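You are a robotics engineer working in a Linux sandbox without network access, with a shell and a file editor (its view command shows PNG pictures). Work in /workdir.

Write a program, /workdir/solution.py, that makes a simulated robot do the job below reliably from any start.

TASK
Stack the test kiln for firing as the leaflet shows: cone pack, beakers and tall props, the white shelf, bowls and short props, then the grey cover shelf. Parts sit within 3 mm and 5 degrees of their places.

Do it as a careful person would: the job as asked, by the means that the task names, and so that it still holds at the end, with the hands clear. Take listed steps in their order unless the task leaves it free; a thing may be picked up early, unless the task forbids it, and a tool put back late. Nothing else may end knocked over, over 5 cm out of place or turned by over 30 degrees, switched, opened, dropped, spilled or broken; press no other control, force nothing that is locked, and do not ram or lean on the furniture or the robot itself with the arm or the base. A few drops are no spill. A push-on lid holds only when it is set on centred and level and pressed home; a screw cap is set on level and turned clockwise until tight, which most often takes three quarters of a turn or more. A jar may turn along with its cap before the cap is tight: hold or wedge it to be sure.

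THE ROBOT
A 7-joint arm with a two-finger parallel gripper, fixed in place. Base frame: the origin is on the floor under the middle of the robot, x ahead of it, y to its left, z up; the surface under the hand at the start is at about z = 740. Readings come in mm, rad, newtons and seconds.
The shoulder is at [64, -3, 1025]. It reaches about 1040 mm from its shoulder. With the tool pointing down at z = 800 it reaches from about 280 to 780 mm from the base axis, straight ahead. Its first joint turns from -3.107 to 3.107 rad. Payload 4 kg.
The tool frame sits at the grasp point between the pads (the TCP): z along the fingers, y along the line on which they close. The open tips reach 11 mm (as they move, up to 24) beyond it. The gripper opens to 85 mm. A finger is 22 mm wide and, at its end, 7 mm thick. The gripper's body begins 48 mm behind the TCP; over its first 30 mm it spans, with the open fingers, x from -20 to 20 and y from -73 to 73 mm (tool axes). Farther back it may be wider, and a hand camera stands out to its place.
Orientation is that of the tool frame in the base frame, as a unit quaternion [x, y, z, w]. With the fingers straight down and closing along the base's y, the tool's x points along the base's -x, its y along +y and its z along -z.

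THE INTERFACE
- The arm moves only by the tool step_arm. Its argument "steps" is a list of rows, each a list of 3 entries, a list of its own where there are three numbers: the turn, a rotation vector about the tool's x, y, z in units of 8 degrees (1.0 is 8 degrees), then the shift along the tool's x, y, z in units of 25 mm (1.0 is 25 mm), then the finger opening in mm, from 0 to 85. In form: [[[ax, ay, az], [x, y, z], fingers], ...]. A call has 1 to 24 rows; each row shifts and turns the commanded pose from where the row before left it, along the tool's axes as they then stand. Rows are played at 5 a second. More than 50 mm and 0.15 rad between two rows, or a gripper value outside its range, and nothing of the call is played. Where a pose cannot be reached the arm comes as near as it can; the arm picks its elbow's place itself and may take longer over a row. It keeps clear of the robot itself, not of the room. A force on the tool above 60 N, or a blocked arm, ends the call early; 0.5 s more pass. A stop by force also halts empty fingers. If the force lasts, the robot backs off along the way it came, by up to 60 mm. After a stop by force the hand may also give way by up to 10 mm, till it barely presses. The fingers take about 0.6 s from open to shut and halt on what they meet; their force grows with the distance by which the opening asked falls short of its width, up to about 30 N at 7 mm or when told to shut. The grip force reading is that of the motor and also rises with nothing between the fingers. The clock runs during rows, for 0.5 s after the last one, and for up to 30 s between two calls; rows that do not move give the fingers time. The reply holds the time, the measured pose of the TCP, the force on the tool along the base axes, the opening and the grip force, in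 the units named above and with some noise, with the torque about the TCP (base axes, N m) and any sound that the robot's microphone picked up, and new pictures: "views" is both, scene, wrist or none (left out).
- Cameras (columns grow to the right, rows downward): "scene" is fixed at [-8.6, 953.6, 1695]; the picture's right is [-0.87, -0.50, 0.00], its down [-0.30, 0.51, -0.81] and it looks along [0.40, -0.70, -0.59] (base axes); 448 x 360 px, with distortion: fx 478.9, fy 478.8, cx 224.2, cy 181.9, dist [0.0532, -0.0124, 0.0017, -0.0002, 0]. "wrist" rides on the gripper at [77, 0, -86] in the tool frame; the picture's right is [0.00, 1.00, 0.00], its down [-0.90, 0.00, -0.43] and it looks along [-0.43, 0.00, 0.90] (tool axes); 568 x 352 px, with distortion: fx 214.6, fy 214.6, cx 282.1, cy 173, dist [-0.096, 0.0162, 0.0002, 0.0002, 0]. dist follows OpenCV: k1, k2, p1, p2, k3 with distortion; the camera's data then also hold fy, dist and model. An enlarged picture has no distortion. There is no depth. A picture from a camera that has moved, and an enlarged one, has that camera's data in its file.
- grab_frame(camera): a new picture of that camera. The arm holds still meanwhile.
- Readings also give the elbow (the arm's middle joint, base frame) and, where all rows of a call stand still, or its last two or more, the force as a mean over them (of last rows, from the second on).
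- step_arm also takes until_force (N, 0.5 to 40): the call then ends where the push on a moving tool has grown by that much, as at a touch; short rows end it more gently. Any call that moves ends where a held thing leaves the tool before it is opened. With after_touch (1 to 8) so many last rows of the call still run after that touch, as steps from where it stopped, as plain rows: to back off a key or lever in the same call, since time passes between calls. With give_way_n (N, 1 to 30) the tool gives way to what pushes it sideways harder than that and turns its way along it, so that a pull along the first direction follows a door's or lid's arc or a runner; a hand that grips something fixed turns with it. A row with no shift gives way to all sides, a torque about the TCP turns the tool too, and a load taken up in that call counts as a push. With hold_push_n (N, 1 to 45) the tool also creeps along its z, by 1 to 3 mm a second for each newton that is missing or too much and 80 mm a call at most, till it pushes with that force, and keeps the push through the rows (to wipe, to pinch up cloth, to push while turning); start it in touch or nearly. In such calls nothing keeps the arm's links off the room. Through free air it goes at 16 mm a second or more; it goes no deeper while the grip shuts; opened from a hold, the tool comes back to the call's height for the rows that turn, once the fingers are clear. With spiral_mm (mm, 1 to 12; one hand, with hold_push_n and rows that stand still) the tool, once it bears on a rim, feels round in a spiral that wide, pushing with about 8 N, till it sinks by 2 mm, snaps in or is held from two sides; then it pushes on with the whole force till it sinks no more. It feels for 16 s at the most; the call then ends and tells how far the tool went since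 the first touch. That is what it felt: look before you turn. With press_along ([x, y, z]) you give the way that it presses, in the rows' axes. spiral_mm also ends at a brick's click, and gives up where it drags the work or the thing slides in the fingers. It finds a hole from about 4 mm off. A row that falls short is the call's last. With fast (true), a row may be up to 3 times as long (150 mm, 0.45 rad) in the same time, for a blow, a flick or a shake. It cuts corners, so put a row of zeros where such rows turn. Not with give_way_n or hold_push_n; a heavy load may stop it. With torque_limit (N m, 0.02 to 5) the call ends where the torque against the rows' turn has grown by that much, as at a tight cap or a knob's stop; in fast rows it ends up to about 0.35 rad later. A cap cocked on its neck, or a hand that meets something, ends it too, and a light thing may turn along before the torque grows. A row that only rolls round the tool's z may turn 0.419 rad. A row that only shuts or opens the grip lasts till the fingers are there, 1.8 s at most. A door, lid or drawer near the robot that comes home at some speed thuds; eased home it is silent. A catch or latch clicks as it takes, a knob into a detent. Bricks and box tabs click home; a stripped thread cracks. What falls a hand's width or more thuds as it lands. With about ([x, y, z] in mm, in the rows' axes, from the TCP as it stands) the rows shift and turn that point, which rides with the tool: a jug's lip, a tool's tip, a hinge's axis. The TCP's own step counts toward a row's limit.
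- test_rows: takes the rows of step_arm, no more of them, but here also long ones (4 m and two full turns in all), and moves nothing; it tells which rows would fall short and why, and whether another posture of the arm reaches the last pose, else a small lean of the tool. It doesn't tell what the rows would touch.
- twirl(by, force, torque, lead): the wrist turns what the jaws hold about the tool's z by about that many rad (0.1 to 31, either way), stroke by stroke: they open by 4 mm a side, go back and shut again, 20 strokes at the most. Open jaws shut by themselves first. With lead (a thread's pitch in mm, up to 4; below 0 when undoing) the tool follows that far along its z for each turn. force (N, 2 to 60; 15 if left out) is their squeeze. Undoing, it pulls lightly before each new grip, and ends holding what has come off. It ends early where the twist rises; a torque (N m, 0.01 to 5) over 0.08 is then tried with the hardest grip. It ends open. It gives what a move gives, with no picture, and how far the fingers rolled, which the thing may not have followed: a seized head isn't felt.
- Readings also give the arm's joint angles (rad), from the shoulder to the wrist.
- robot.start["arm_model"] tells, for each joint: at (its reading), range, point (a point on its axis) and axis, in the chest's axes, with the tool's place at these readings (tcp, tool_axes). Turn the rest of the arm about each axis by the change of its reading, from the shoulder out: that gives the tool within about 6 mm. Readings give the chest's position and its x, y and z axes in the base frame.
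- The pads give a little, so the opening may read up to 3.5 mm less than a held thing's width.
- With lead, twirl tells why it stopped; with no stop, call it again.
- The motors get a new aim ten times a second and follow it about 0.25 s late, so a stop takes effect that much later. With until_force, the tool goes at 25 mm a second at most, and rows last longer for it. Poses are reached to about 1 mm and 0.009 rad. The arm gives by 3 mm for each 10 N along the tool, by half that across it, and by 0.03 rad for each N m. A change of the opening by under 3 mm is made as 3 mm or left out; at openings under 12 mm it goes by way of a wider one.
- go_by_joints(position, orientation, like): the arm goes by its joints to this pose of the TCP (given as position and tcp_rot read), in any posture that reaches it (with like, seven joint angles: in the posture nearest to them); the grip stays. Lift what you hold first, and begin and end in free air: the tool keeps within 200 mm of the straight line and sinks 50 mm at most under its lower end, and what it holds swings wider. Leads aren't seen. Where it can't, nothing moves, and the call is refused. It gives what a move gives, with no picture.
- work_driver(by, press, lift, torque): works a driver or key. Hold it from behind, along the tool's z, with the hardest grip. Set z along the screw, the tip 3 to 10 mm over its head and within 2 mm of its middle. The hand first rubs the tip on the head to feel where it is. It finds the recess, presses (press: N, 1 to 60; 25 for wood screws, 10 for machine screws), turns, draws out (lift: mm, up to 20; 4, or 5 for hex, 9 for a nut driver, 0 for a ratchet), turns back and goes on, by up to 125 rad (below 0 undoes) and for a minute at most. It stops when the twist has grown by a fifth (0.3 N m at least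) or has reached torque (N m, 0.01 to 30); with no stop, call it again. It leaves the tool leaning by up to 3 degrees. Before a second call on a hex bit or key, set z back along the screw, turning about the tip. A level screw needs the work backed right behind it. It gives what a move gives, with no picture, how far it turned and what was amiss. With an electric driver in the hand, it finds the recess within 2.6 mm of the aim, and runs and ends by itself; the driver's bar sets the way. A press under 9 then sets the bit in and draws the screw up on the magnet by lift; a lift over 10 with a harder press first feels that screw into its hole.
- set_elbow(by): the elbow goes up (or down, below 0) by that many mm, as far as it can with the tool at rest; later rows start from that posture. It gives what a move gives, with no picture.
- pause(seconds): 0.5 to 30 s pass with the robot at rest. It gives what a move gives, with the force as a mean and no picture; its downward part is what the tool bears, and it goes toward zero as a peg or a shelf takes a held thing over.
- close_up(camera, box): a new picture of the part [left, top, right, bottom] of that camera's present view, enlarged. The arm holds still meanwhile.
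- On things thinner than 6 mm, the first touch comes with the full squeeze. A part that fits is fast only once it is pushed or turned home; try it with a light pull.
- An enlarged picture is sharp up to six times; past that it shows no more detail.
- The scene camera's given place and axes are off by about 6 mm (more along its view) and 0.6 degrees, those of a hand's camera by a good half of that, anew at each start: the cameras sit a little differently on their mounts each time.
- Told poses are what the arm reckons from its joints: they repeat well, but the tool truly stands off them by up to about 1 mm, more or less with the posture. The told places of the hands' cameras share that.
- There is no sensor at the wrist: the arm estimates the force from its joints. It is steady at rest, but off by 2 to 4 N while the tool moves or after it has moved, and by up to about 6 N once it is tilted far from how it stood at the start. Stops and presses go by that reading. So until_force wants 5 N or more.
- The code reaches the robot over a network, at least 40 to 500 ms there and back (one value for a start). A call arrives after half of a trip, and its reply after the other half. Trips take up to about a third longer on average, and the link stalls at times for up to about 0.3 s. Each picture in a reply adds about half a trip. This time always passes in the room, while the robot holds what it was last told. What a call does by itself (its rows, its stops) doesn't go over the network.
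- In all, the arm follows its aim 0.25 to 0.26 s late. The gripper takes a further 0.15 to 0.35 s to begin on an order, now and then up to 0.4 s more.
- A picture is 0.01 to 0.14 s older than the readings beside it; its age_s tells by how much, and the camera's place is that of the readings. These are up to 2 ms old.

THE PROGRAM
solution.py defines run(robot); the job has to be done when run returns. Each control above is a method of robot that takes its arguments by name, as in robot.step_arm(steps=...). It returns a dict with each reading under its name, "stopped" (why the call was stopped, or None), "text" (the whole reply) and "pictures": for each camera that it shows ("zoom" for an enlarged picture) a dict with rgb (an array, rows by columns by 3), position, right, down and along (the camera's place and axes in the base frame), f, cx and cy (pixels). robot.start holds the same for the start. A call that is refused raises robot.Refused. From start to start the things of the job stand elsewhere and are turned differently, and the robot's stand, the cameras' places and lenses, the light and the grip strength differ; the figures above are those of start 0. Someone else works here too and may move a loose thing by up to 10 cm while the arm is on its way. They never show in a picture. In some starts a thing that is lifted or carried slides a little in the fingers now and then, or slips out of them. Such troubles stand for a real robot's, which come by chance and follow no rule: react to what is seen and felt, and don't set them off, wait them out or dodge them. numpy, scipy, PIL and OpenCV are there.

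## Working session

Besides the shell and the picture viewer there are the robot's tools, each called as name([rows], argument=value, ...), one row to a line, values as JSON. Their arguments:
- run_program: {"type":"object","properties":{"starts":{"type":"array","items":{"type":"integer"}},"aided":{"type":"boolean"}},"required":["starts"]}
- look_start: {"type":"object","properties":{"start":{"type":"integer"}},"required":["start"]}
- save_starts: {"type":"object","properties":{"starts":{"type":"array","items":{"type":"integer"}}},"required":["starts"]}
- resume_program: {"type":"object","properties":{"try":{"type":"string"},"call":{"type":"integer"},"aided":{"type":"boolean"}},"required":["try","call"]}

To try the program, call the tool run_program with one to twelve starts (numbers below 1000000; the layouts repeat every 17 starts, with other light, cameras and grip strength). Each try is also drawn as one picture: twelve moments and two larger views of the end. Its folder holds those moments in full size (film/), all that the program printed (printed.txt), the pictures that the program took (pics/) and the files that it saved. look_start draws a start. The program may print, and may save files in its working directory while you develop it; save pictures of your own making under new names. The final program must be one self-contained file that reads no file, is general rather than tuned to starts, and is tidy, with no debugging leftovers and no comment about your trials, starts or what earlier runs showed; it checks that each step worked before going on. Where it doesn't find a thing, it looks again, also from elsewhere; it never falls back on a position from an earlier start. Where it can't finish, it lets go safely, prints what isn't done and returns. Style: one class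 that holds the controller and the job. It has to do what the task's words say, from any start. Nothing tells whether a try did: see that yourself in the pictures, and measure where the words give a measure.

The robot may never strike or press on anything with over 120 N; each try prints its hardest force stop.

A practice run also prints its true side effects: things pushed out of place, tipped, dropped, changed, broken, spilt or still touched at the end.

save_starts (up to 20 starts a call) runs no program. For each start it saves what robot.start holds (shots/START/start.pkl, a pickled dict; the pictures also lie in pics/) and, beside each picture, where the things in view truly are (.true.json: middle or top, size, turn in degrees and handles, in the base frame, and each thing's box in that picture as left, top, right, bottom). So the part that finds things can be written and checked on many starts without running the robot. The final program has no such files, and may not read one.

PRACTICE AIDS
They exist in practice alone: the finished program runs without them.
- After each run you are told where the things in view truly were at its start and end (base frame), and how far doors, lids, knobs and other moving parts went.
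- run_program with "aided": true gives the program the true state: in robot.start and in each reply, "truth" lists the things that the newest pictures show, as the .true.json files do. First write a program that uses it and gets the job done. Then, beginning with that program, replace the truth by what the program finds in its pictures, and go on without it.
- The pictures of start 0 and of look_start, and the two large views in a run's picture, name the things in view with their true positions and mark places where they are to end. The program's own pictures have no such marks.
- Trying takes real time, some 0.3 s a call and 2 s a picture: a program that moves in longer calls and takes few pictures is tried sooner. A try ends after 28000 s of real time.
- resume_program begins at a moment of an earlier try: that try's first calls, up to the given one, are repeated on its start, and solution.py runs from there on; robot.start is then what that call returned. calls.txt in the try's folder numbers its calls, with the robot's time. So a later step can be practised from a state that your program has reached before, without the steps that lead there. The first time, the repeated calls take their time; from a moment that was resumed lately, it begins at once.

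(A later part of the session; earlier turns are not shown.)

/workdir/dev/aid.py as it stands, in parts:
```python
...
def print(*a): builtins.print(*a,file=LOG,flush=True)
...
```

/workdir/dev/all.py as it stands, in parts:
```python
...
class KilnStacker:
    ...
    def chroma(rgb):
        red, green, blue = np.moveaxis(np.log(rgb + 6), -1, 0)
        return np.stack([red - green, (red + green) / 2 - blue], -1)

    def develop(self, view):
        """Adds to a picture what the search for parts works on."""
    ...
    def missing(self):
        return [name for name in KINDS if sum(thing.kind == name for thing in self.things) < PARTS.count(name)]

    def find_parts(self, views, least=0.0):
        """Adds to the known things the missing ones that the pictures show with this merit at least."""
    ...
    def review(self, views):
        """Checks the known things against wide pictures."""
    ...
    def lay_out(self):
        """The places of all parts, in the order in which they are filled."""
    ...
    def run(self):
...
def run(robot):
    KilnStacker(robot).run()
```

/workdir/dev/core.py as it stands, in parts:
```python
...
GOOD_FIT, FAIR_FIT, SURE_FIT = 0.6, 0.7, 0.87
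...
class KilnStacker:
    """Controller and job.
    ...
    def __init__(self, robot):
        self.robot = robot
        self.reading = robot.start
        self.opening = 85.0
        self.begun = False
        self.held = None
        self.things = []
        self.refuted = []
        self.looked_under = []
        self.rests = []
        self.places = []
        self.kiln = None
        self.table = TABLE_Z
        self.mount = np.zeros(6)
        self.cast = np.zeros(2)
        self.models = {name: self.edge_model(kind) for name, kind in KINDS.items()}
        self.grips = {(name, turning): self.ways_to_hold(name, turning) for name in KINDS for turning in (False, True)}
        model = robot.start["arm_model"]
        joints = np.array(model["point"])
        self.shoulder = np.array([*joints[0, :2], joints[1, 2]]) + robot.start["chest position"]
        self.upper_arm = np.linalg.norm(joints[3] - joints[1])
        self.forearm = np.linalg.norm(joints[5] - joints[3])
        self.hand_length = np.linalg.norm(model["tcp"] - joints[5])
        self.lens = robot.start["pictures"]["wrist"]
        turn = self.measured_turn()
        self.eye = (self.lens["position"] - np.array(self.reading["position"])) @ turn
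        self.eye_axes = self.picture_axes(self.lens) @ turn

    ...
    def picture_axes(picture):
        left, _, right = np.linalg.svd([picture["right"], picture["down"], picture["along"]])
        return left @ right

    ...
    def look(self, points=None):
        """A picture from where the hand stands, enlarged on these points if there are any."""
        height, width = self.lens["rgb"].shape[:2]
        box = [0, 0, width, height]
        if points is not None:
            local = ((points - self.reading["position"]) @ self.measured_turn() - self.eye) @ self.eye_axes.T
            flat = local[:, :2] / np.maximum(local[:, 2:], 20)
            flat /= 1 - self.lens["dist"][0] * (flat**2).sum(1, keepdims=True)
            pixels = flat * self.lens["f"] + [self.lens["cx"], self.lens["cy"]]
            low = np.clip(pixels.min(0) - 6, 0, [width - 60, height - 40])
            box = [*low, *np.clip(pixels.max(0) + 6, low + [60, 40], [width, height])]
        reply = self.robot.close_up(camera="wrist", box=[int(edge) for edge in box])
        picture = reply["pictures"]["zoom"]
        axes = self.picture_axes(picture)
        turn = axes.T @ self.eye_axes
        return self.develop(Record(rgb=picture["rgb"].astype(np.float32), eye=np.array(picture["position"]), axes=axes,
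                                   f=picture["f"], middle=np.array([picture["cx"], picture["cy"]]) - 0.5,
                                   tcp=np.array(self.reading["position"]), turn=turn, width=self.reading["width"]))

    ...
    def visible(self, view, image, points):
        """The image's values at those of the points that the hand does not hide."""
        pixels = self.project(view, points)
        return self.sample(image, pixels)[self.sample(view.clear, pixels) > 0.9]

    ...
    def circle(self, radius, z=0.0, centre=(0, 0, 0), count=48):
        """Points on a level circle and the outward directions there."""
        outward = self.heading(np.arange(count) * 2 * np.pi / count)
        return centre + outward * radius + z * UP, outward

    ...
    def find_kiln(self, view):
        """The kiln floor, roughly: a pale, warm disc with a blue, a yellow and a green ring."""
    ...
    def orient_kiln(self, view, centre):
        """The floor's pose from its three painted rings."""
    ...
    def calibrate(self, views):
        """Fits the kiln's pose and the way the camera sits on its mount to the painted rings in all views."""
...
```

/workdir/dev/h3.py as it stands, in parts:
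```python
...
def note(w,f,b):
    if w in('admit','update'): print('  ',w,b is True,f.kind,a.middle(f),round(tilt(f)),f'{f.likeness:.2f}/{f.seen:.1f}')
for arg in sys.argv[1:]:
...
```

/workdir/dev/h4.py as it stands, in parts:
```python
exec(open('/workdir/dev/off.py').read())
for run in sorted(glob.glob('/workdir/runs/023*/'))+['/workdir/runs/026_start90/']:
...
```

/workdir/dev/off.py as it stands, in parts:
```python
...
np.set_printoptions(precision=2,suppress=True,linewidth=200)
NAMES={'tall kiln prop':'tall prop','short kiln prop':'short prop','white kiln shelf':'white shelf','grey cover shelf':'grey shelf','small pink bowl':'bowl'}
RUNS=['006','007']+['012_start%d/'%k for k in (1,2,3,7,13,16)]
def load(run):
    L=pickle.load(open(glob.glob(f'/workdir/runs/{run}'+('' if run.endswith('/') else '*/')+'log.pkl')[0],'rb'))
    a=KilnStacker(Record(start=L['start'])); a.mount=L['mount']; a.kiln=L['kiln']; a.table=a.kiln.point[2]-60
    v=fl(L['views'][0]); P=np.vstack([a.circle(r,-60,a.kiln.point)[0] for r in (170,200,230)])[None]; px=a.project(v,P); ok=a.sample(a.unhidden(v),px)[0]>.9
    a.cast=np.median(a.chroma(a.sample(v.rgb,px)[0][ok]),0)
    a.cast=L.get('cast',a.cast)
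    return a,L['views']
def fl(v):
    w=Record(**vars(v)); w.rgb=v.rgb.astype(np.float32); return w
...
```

```bash
cd /workdir; cat > dev/rp.py <<'EOF'
exec(open('/workdir/dev/off.py').read())
import json
from PIL import Image
def replay(run):
    start=pickle.load(open(f'/workdir/shots/{run.split("start")[1]}/start.pkl','rb')); a=KilnStacker(Record(start=start)); a.note=lambda *x:None
    calls=[int(l.split()[0]) for l in open(f'/workdir/runs/{run}/calls.txt') if 'close_up' in l]
    V={}
    for n,f in zip(calls,sorted(glob.glob(f'/workdir/runs/{run}/pics/*_zoom.png'))):
        p=json.load(open(f[:-3]+'json')); axes=a.picture_axes(p); turn=axes.T@a.eye_axes; eye=np.array(p['position'])
        V[n]=Record(rgb=np.array(Image.open(f).convert('RGB')),eye=eye,axes=axes,f=p['f'],middle=np.array([p['cx'],p['cy']])-.5,tcp=eye-turn@a.eye,turn=turn,width=85.,n=n)
    W=[a.develop(fl(V[n])) for n in calls[:8]]
    c=a.find_kiln(W[0]); a.kiln=a.orient_kiln(W[1],c); a.calibrate(W[1:])
    table=np.vstack([a.circle(r,-60,c)[0] for r in (170,200,230)]); a.cast=np.median(a.chroma(a.visible(W[0],W[0].rgb,table)),0)
    a.lay_out()
    return a,V
tilt=lambda t:np.degrees(np.arccos(np.clip(t.turn[2,2],-1,1))); yaw=lambda t:np.degrees(np.arctan2(t.turn[1,0],t.turn[0,0]))
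def note(w,f,b):
    if w=='update' or w=='admit' and (b is True or f.likeness>.55): print('  ',w,b is True,f.kind,f.point,round(tilt(f)),round(yaw(f)),f'{f.likeness:.2f}/{f.seen:.1f}')
EOF
cat > dev/r1.py <<'EOF'
exec(open('/workdir/dev/rp.py').read())
a,V=replay('031_start117'); print(a.kiln.point,a.mount)
D=lambda ns:[a.develop(fl(V[n])) for n in ns]
a.find_parts(D([20,22,24,26,28,30])); a.begun=True
a.things=[t for t in a.things if t.kind in('short prop','bowl','grey shelf')]
for t in a.things:
    t.inspected=True
    if t.kind=='bowl' and t.point[0]>750: t.point=np.array([482,-425,t.point[2]])
for p in a.places[:7]: a.things.append(Record(kind=p.kind,point=p.point,turn=p.turn,place=p,doubted=False,inspected=True))
a.note=note
print('search'); W=D([178,180]); a.review(W); a.find_parts(W,FAIR_FIT); print(a.missing())
for ns in ([182,184],[186,188],[191,193],[195,197]):
    print(ns,[V[n].eye for n in ns],[V[n].f for n in ns])
ims=[cv2.resize(V[n].rgb[...,::-1],(480,int(480*V[n].rgb.shape[0]/V[n].rgb.shape[1]))) for n in (170,178,180,182,184,186,188,191,193,195,197,200)]
ims=[np.pad(i[:400],((0,400-min(400,i.shape[0])),(0,0),(0,0))) for i in ims]
cv2.imwrite('/workdir/v/r1.png',np.vstack([np.hstack(ims[i:i+4]) for i in (0,4,8)]))
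pickle.dump(a.things,open('/tmp/r1.pkl','wb'))
EOF
ls shots/117 2>/dev/null && python3 dev/r1.py
```

```text
pics
start.pkl
[ 640.93 -179.72  799.97] [-1.84  2.46  4.55 -0.   -0.    0.01]
search
   update False cone pack [ 639.52 -177.72  799.97] 0 -97 0.55/0.5
   update False yellow beaker [ 673.08 -124.    799.97] 0 0 0.87/1.3
   update False green beaker [ 672.11 -235.04  799.97] 0 0 0.72/1.4
   update False tall prop [ 715.87 -179.47  799.97] 0 0 0.94/1.7
   update False tall prop [ 602.11 -114.08  799.97] 0 0 0.91/0.6
   update False tall prop [ 602.11 -245.28  799.97] 0 0 0.81/0.2
   update False grey shelf [ 758.2  -395.26  769.97] 0 115 0.91/1.1
   update False short prop [ 592.38 -393.28  739.97] 0 0 0.92/0.6
   update False short prop [ 584.04 -337.25  739.97] 0 0 0.70/0.2
   update False bowl [ 620.6  -579.09  739.97] 0 0 0.92/1.0
   admit False grey shelf [ 758.25 -395.02  769.97] 0 114 0.93/0.9
   admit True white shelf [765.32  82.23 769.06] 16 -1 0.96/1.8
   admit False white shelf [765.46  82.82 769.97] 0 -4 0.77/2.0
   admit True cone pack [884.61  60.29 749.86] 90 -89 0.79/1.3
   admit False cone pack [881.59  37.63 749.86] 90 -108 0.76/1.4
   admit False cone pack [876.48  65.92 739.97] 0 104 0.74/1.6
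[]
[182, 184] [array([ 757.3,  153.2, 1104.3]), array([ 772.9,   13.3, 1103.1])] [447.2, 441.7]
[186, 188] [array([858. , 131.1, 949.5]), array([868. , -10.4, 951.5])] [741.7, 751.6]
[191, 193] [array([ 879.4,  150.2, 1090.9]), array([ 893.7,  -28.9, 1089.8])] [183.7, 183.7]
[195, 197] [array([845.5, 144.1, 950.6]), array([860.4,   5.8, 951.5])] [671.5, 662.0]
```

View /workdir/v/r1.png

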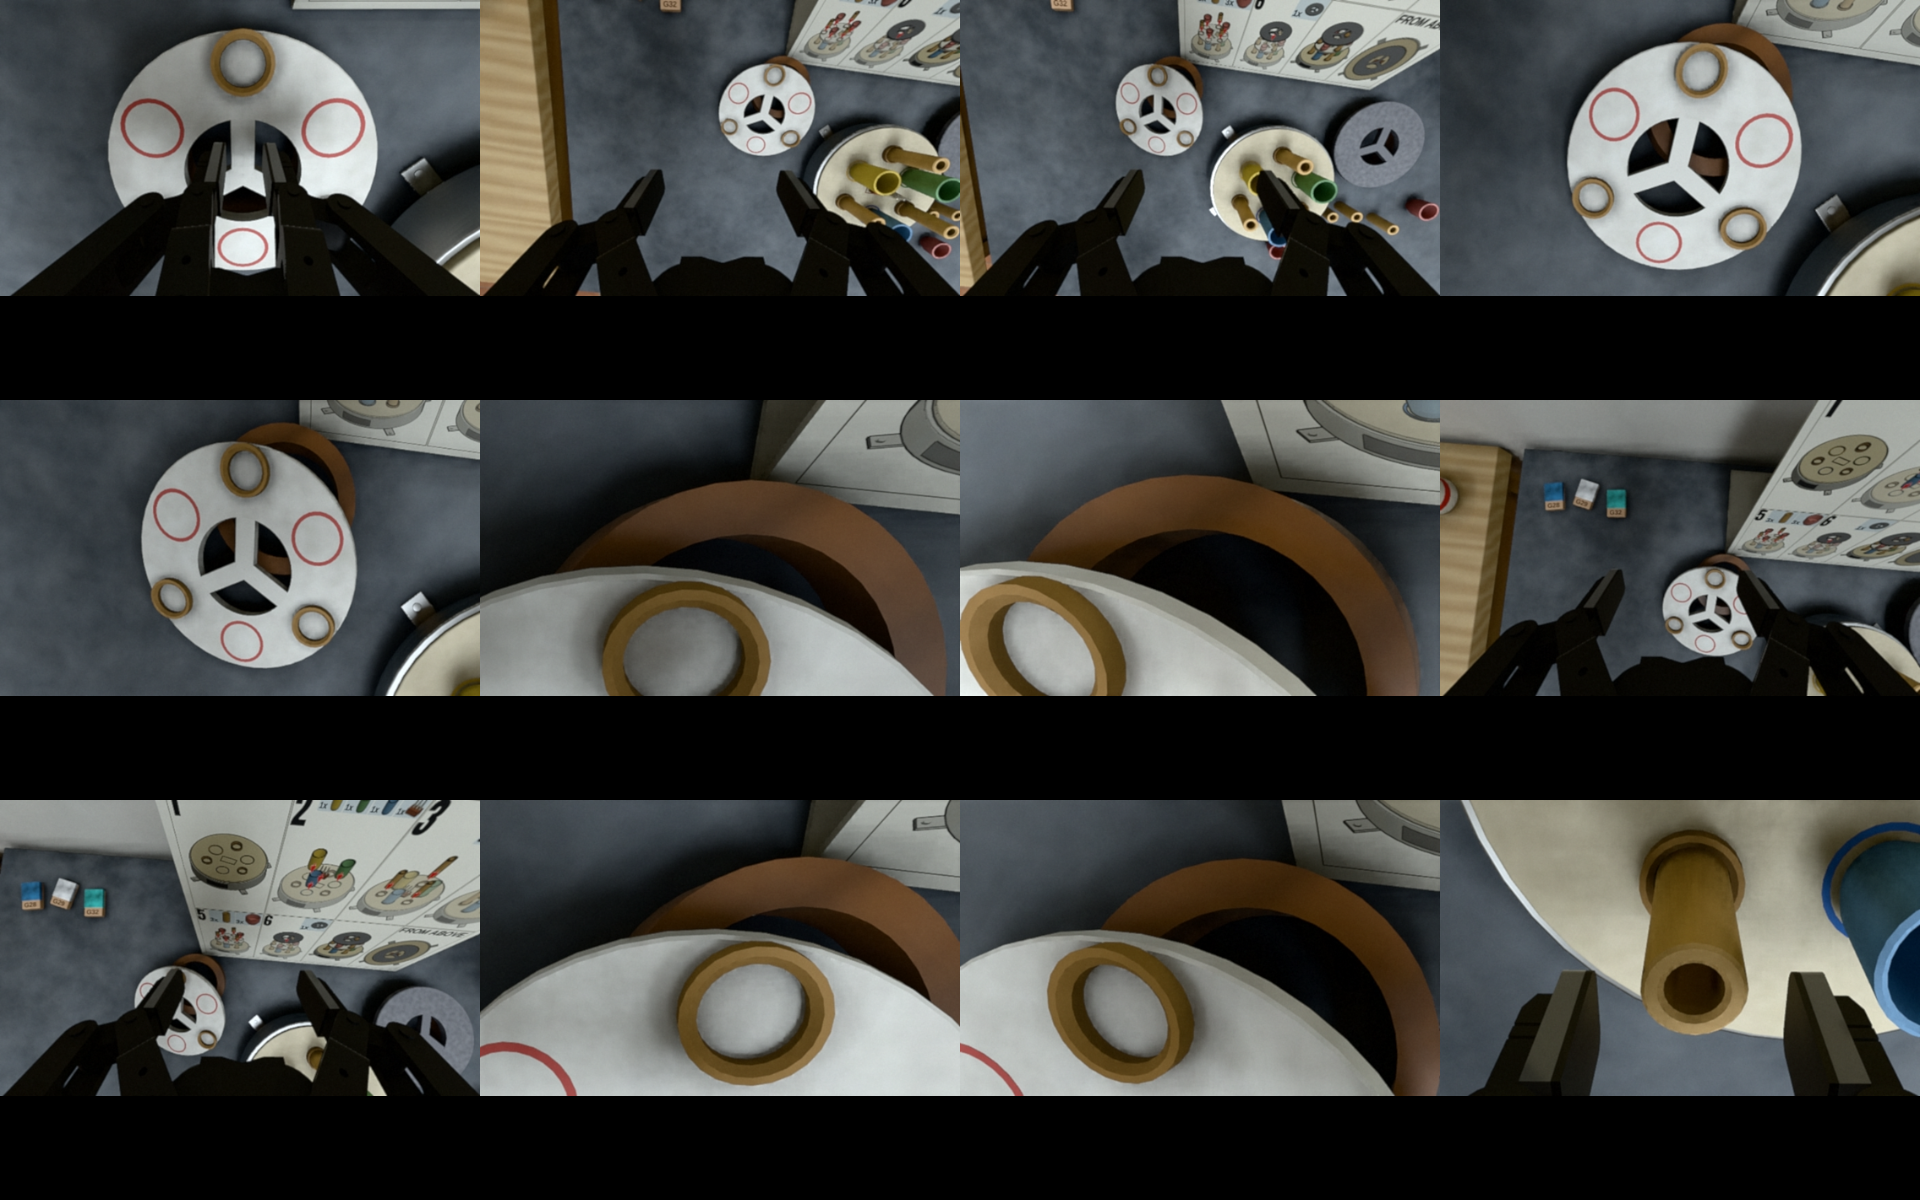

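```bash
cd /workdir; awk '$1>=240{printf "%s:%s:%s ", $1,$2,substr($4,1,4)}' runs/031_start114/calls.txt | fold -w 220; cat > dev/r2.py <<'EOF'
exec(open('/workdir/dev/rp.py').read())
a,V=replay('031_start114'); ns=[n for n in V if n>=268][:12]; print(ns)
ims=[cv2.resize(V[n].rgb[...,::-1],(480,int(480*V[n].rgb.shape[0]/V[n].rgb.shape[1]))) for n in ns]
ims=[cv2.putText(np.pad(i[:300],((0,300-min(300,i.shape[0])),(0,0),(0,0))).copy(),str(n),(5,20),0,.7,(0,255,255),2) for i,n in zip(ims,ns)]
cv2.imwrite('/workdir/v/r2.png',np.vstack([np.hstack(ims[i:i+4]) for i in (0,4,8)]))
EOF
python3 dev/r2.py; grep -n -A12 -B12 'force' runs/018_start62/log.txt | head -0; grep -H 'CALL' runs/018_start62/log.txt | cut -c1-200
```

```text
240:387.3:clos 241:391.0:step 242:392.2:step 243:392.2:clos 244:392.4:clos 245:394.9:step 246:396.5:step 247:398.3:step 248:403.7:step 249:404.6:step 250:404.7:clos 251:404.8:clos 252:407.4:step 253:409.0:step 254:411.2:
step 255:411.3:clos 256:413.9:step 257:414.0:clos 258:417.7:step 259:417.7:clos 260:420.3:set_ 261:424.8:step 262:424.9:clos 263:427.9:step 264:429.1:step 265:429.1:clos 266:429.3:clos 267:431.5:step 268:433.1:step 269:4
34.6:step 270:436.6:step 271:438.7:step 272:440.5:step 273:440.6:clos 274:442.8:step 275:442.9:clos 276:445.9:step 277:446.0:clos 278:448.0:step 279:448.1:clos 280:452.1:step 281:452.2:clos 282:455.8:step 283:455.9:clos 
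284:460.4:step 285:460.5:clos 286:463.6:step 287:464.7:step 288:464.8:clos 289:464.9:clos 290:467.1:step 291:468.7:step 292:470.5:step 293:474.7:step 294:474.7:clos 295:474.8:clos 296:477.5:step 297:479.3:step 298:481.0:
step 299:481.1:clos 300:483.4:step 301:483.4:clos 302:487.1:step 303:487.2:clos 304:491.7:step 305:491.8:clos 306:494.1:step 307:496.5:go_b [273, 275, 277, 279, 281, 283, 285, 288, 289, 294, 295, 299]
runs/018_start62/log.txt:   CALL 56 step_arm 113.3 stopped in row 8: the held thing left the tool; the commanded pose is now the measured one ['heard: thud'] [585.2, -47.4, 912.8] [-0.01, 0.688, 0.188
runs/018_start62/log.txt:   CALL 226 step_arm 402.9  ['heard: thud'] [536.2, -403.3, 953.5] [-0.579, 0.84, 0.314, 0.888, -0.229, 1.44, 0.115] 55.2 [0.2, -1.4, -0.6]
runs/018_start62/log.txt:   CALL 354 step_arm 606.6 stopped in row 4: the force on the tool changed by as much as was asked; the commanded pos [] [572.1, -181.2, 948.6] [0.002, 0.675, 0.639, 1.314, -0
runs/018_start62/log.txt:   CALL 357 step_arm 615.6 stopped in row 24: the force on the tool changed by as much as was asked; the commanded po [] [572.1, -180.2, 948.4] [-0.005, 0.679, 0.632, 1.304, -
runs/018_start62/log.txt:   CALL 360 step_arm 624.7 stopped in row 24: the force on the tool changed by as much as was asked; the commanded po [] [572.3, -181.8, 948.6] [-0.014, 0.679, 0.627, 1.304, -
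runs/018_start62/log.txt:   CALL 392 step_arm 675.0 stopped in row 4: the force on the tool changed by as much as was asked; the commanded pos [] [572.3, -181.3, 949.0] [-0.162, 0.632, 0.325, 1.306, -
runs/018_start62/log.txt:   CALL 395 step_arm 684.1 stopped in row 24: the force on the tool changed by as much as was asked; the commanded po [] [571.9, -180.9, 949.0] [-0.168, 0.632, 0.316, 1.304, -
runs/018_start62/log.txt:   CALL 398 step_arm 693.3 stopped in row 24: the force on the tool changed by as much as was asked; the commanded po [] [571.5, -181.1, 948.9] [-0.171, 0.628, 0.309, 1.309, -
runs/018_start62/log.txt:   CALL 430 step_arm 743.7 stopped in row 4: the force on the tool changed by as much as was asked; the commanded pos [] [572.1, -180.7, 948.3] [-0.33, 0.628, 0.017, 1.29, -0.
runs/018_start62/log.txt:   CALL 433 step_arm 752.8 stopped in row 24: the force on the tool changed by as much as was asked; the commanded po [] [572.0, -180.5, 948.3] [-0.332, 0.625, 0.026, 1.299, -
runs/018_start62/log.txt:   CALL 436 step_arm 761.9 stopped in row 24: the force on the tool changed by as much as was asked; the commanded po [] [571.2, -181.1, 948.3] [-0.326, 0.623, 0.038, 1.302, -
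runs/018_start62/log.txt:   CALL 468 step_arm 811.7 stopped in row 4: the force on the tool changed by as much as was asked; the commanded pos [] [571.1, -180.8, 949.1] [-0.489, 0.648, -0.265, 1.283, 
runs/018_start62/log.txt:   CALL 471 step_arm 820.7 stopped in row 24: the force on the tool changed by as much as was asked; the commanded po [] [571.7, -181.1, 949.2] [-0.492, 0.648, -0.269, 1.283, 
runs/018_start62/log.txt:   CALL 474 step_arm 829.8 stopped in row 24: the force on the tool changed by as much as was asked; the commanded po [] [571.9, -181.6, 949.1] [-0.489, 0.646, -0.262, 1.285, 
runs/018_start62/log.txt:   CALL 506 step_arm 880.3 stopped in row 4: the force on the tool changed by as much as was asked; the commanded pos [] [571.5, -180.2, 948.1] [-0.583, 0.674, -0.456, 1.285, 
runs/018_start62/log.txt:   CALL 509 step_arm 889.4 stopped in row 24: the force on the tool changed by as much as was asked; the commanded po [] [571.9, -180.7, 948.2] [-0.581, 0.675, -0.443, 1.278, 
runs/018_start62/log.txt:   CALL 512 step_arm 898.5 stopped in row 24: the force on the tool changed by as much as was asked; the commanded po [] [572.5, -180.5, 948.4] [-0.581, 0.672, -0.435, 1.279, 
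runs/018_start62/log.txt:   CALL 546 step_arm 951.8 stopped in row 4: the force on the tool changed by as much as was asked; the commanded pos [] [570.5, -181.1, 949.2] [-0.463, 0.639, -0.22, 1.29, 0.
runs/018_start62/log.txt:   CALL 549 step_arm 961.2 stopped in row 24: the force on the tool changed by as much as was asked; the commanded po [] [571.1, -181.7, 943.6] [-0.471, 0.646, -0.225, 1.299, 
runs/018_start62/log.txt:   CALL 552 step_arm 970.4 stopped in row 24: the force on the tool changed by as much as was asked; the commanded po [] [571.9, -180.6, 943.5] [-0.466, 0.648, -0.222, 1.293, 
```

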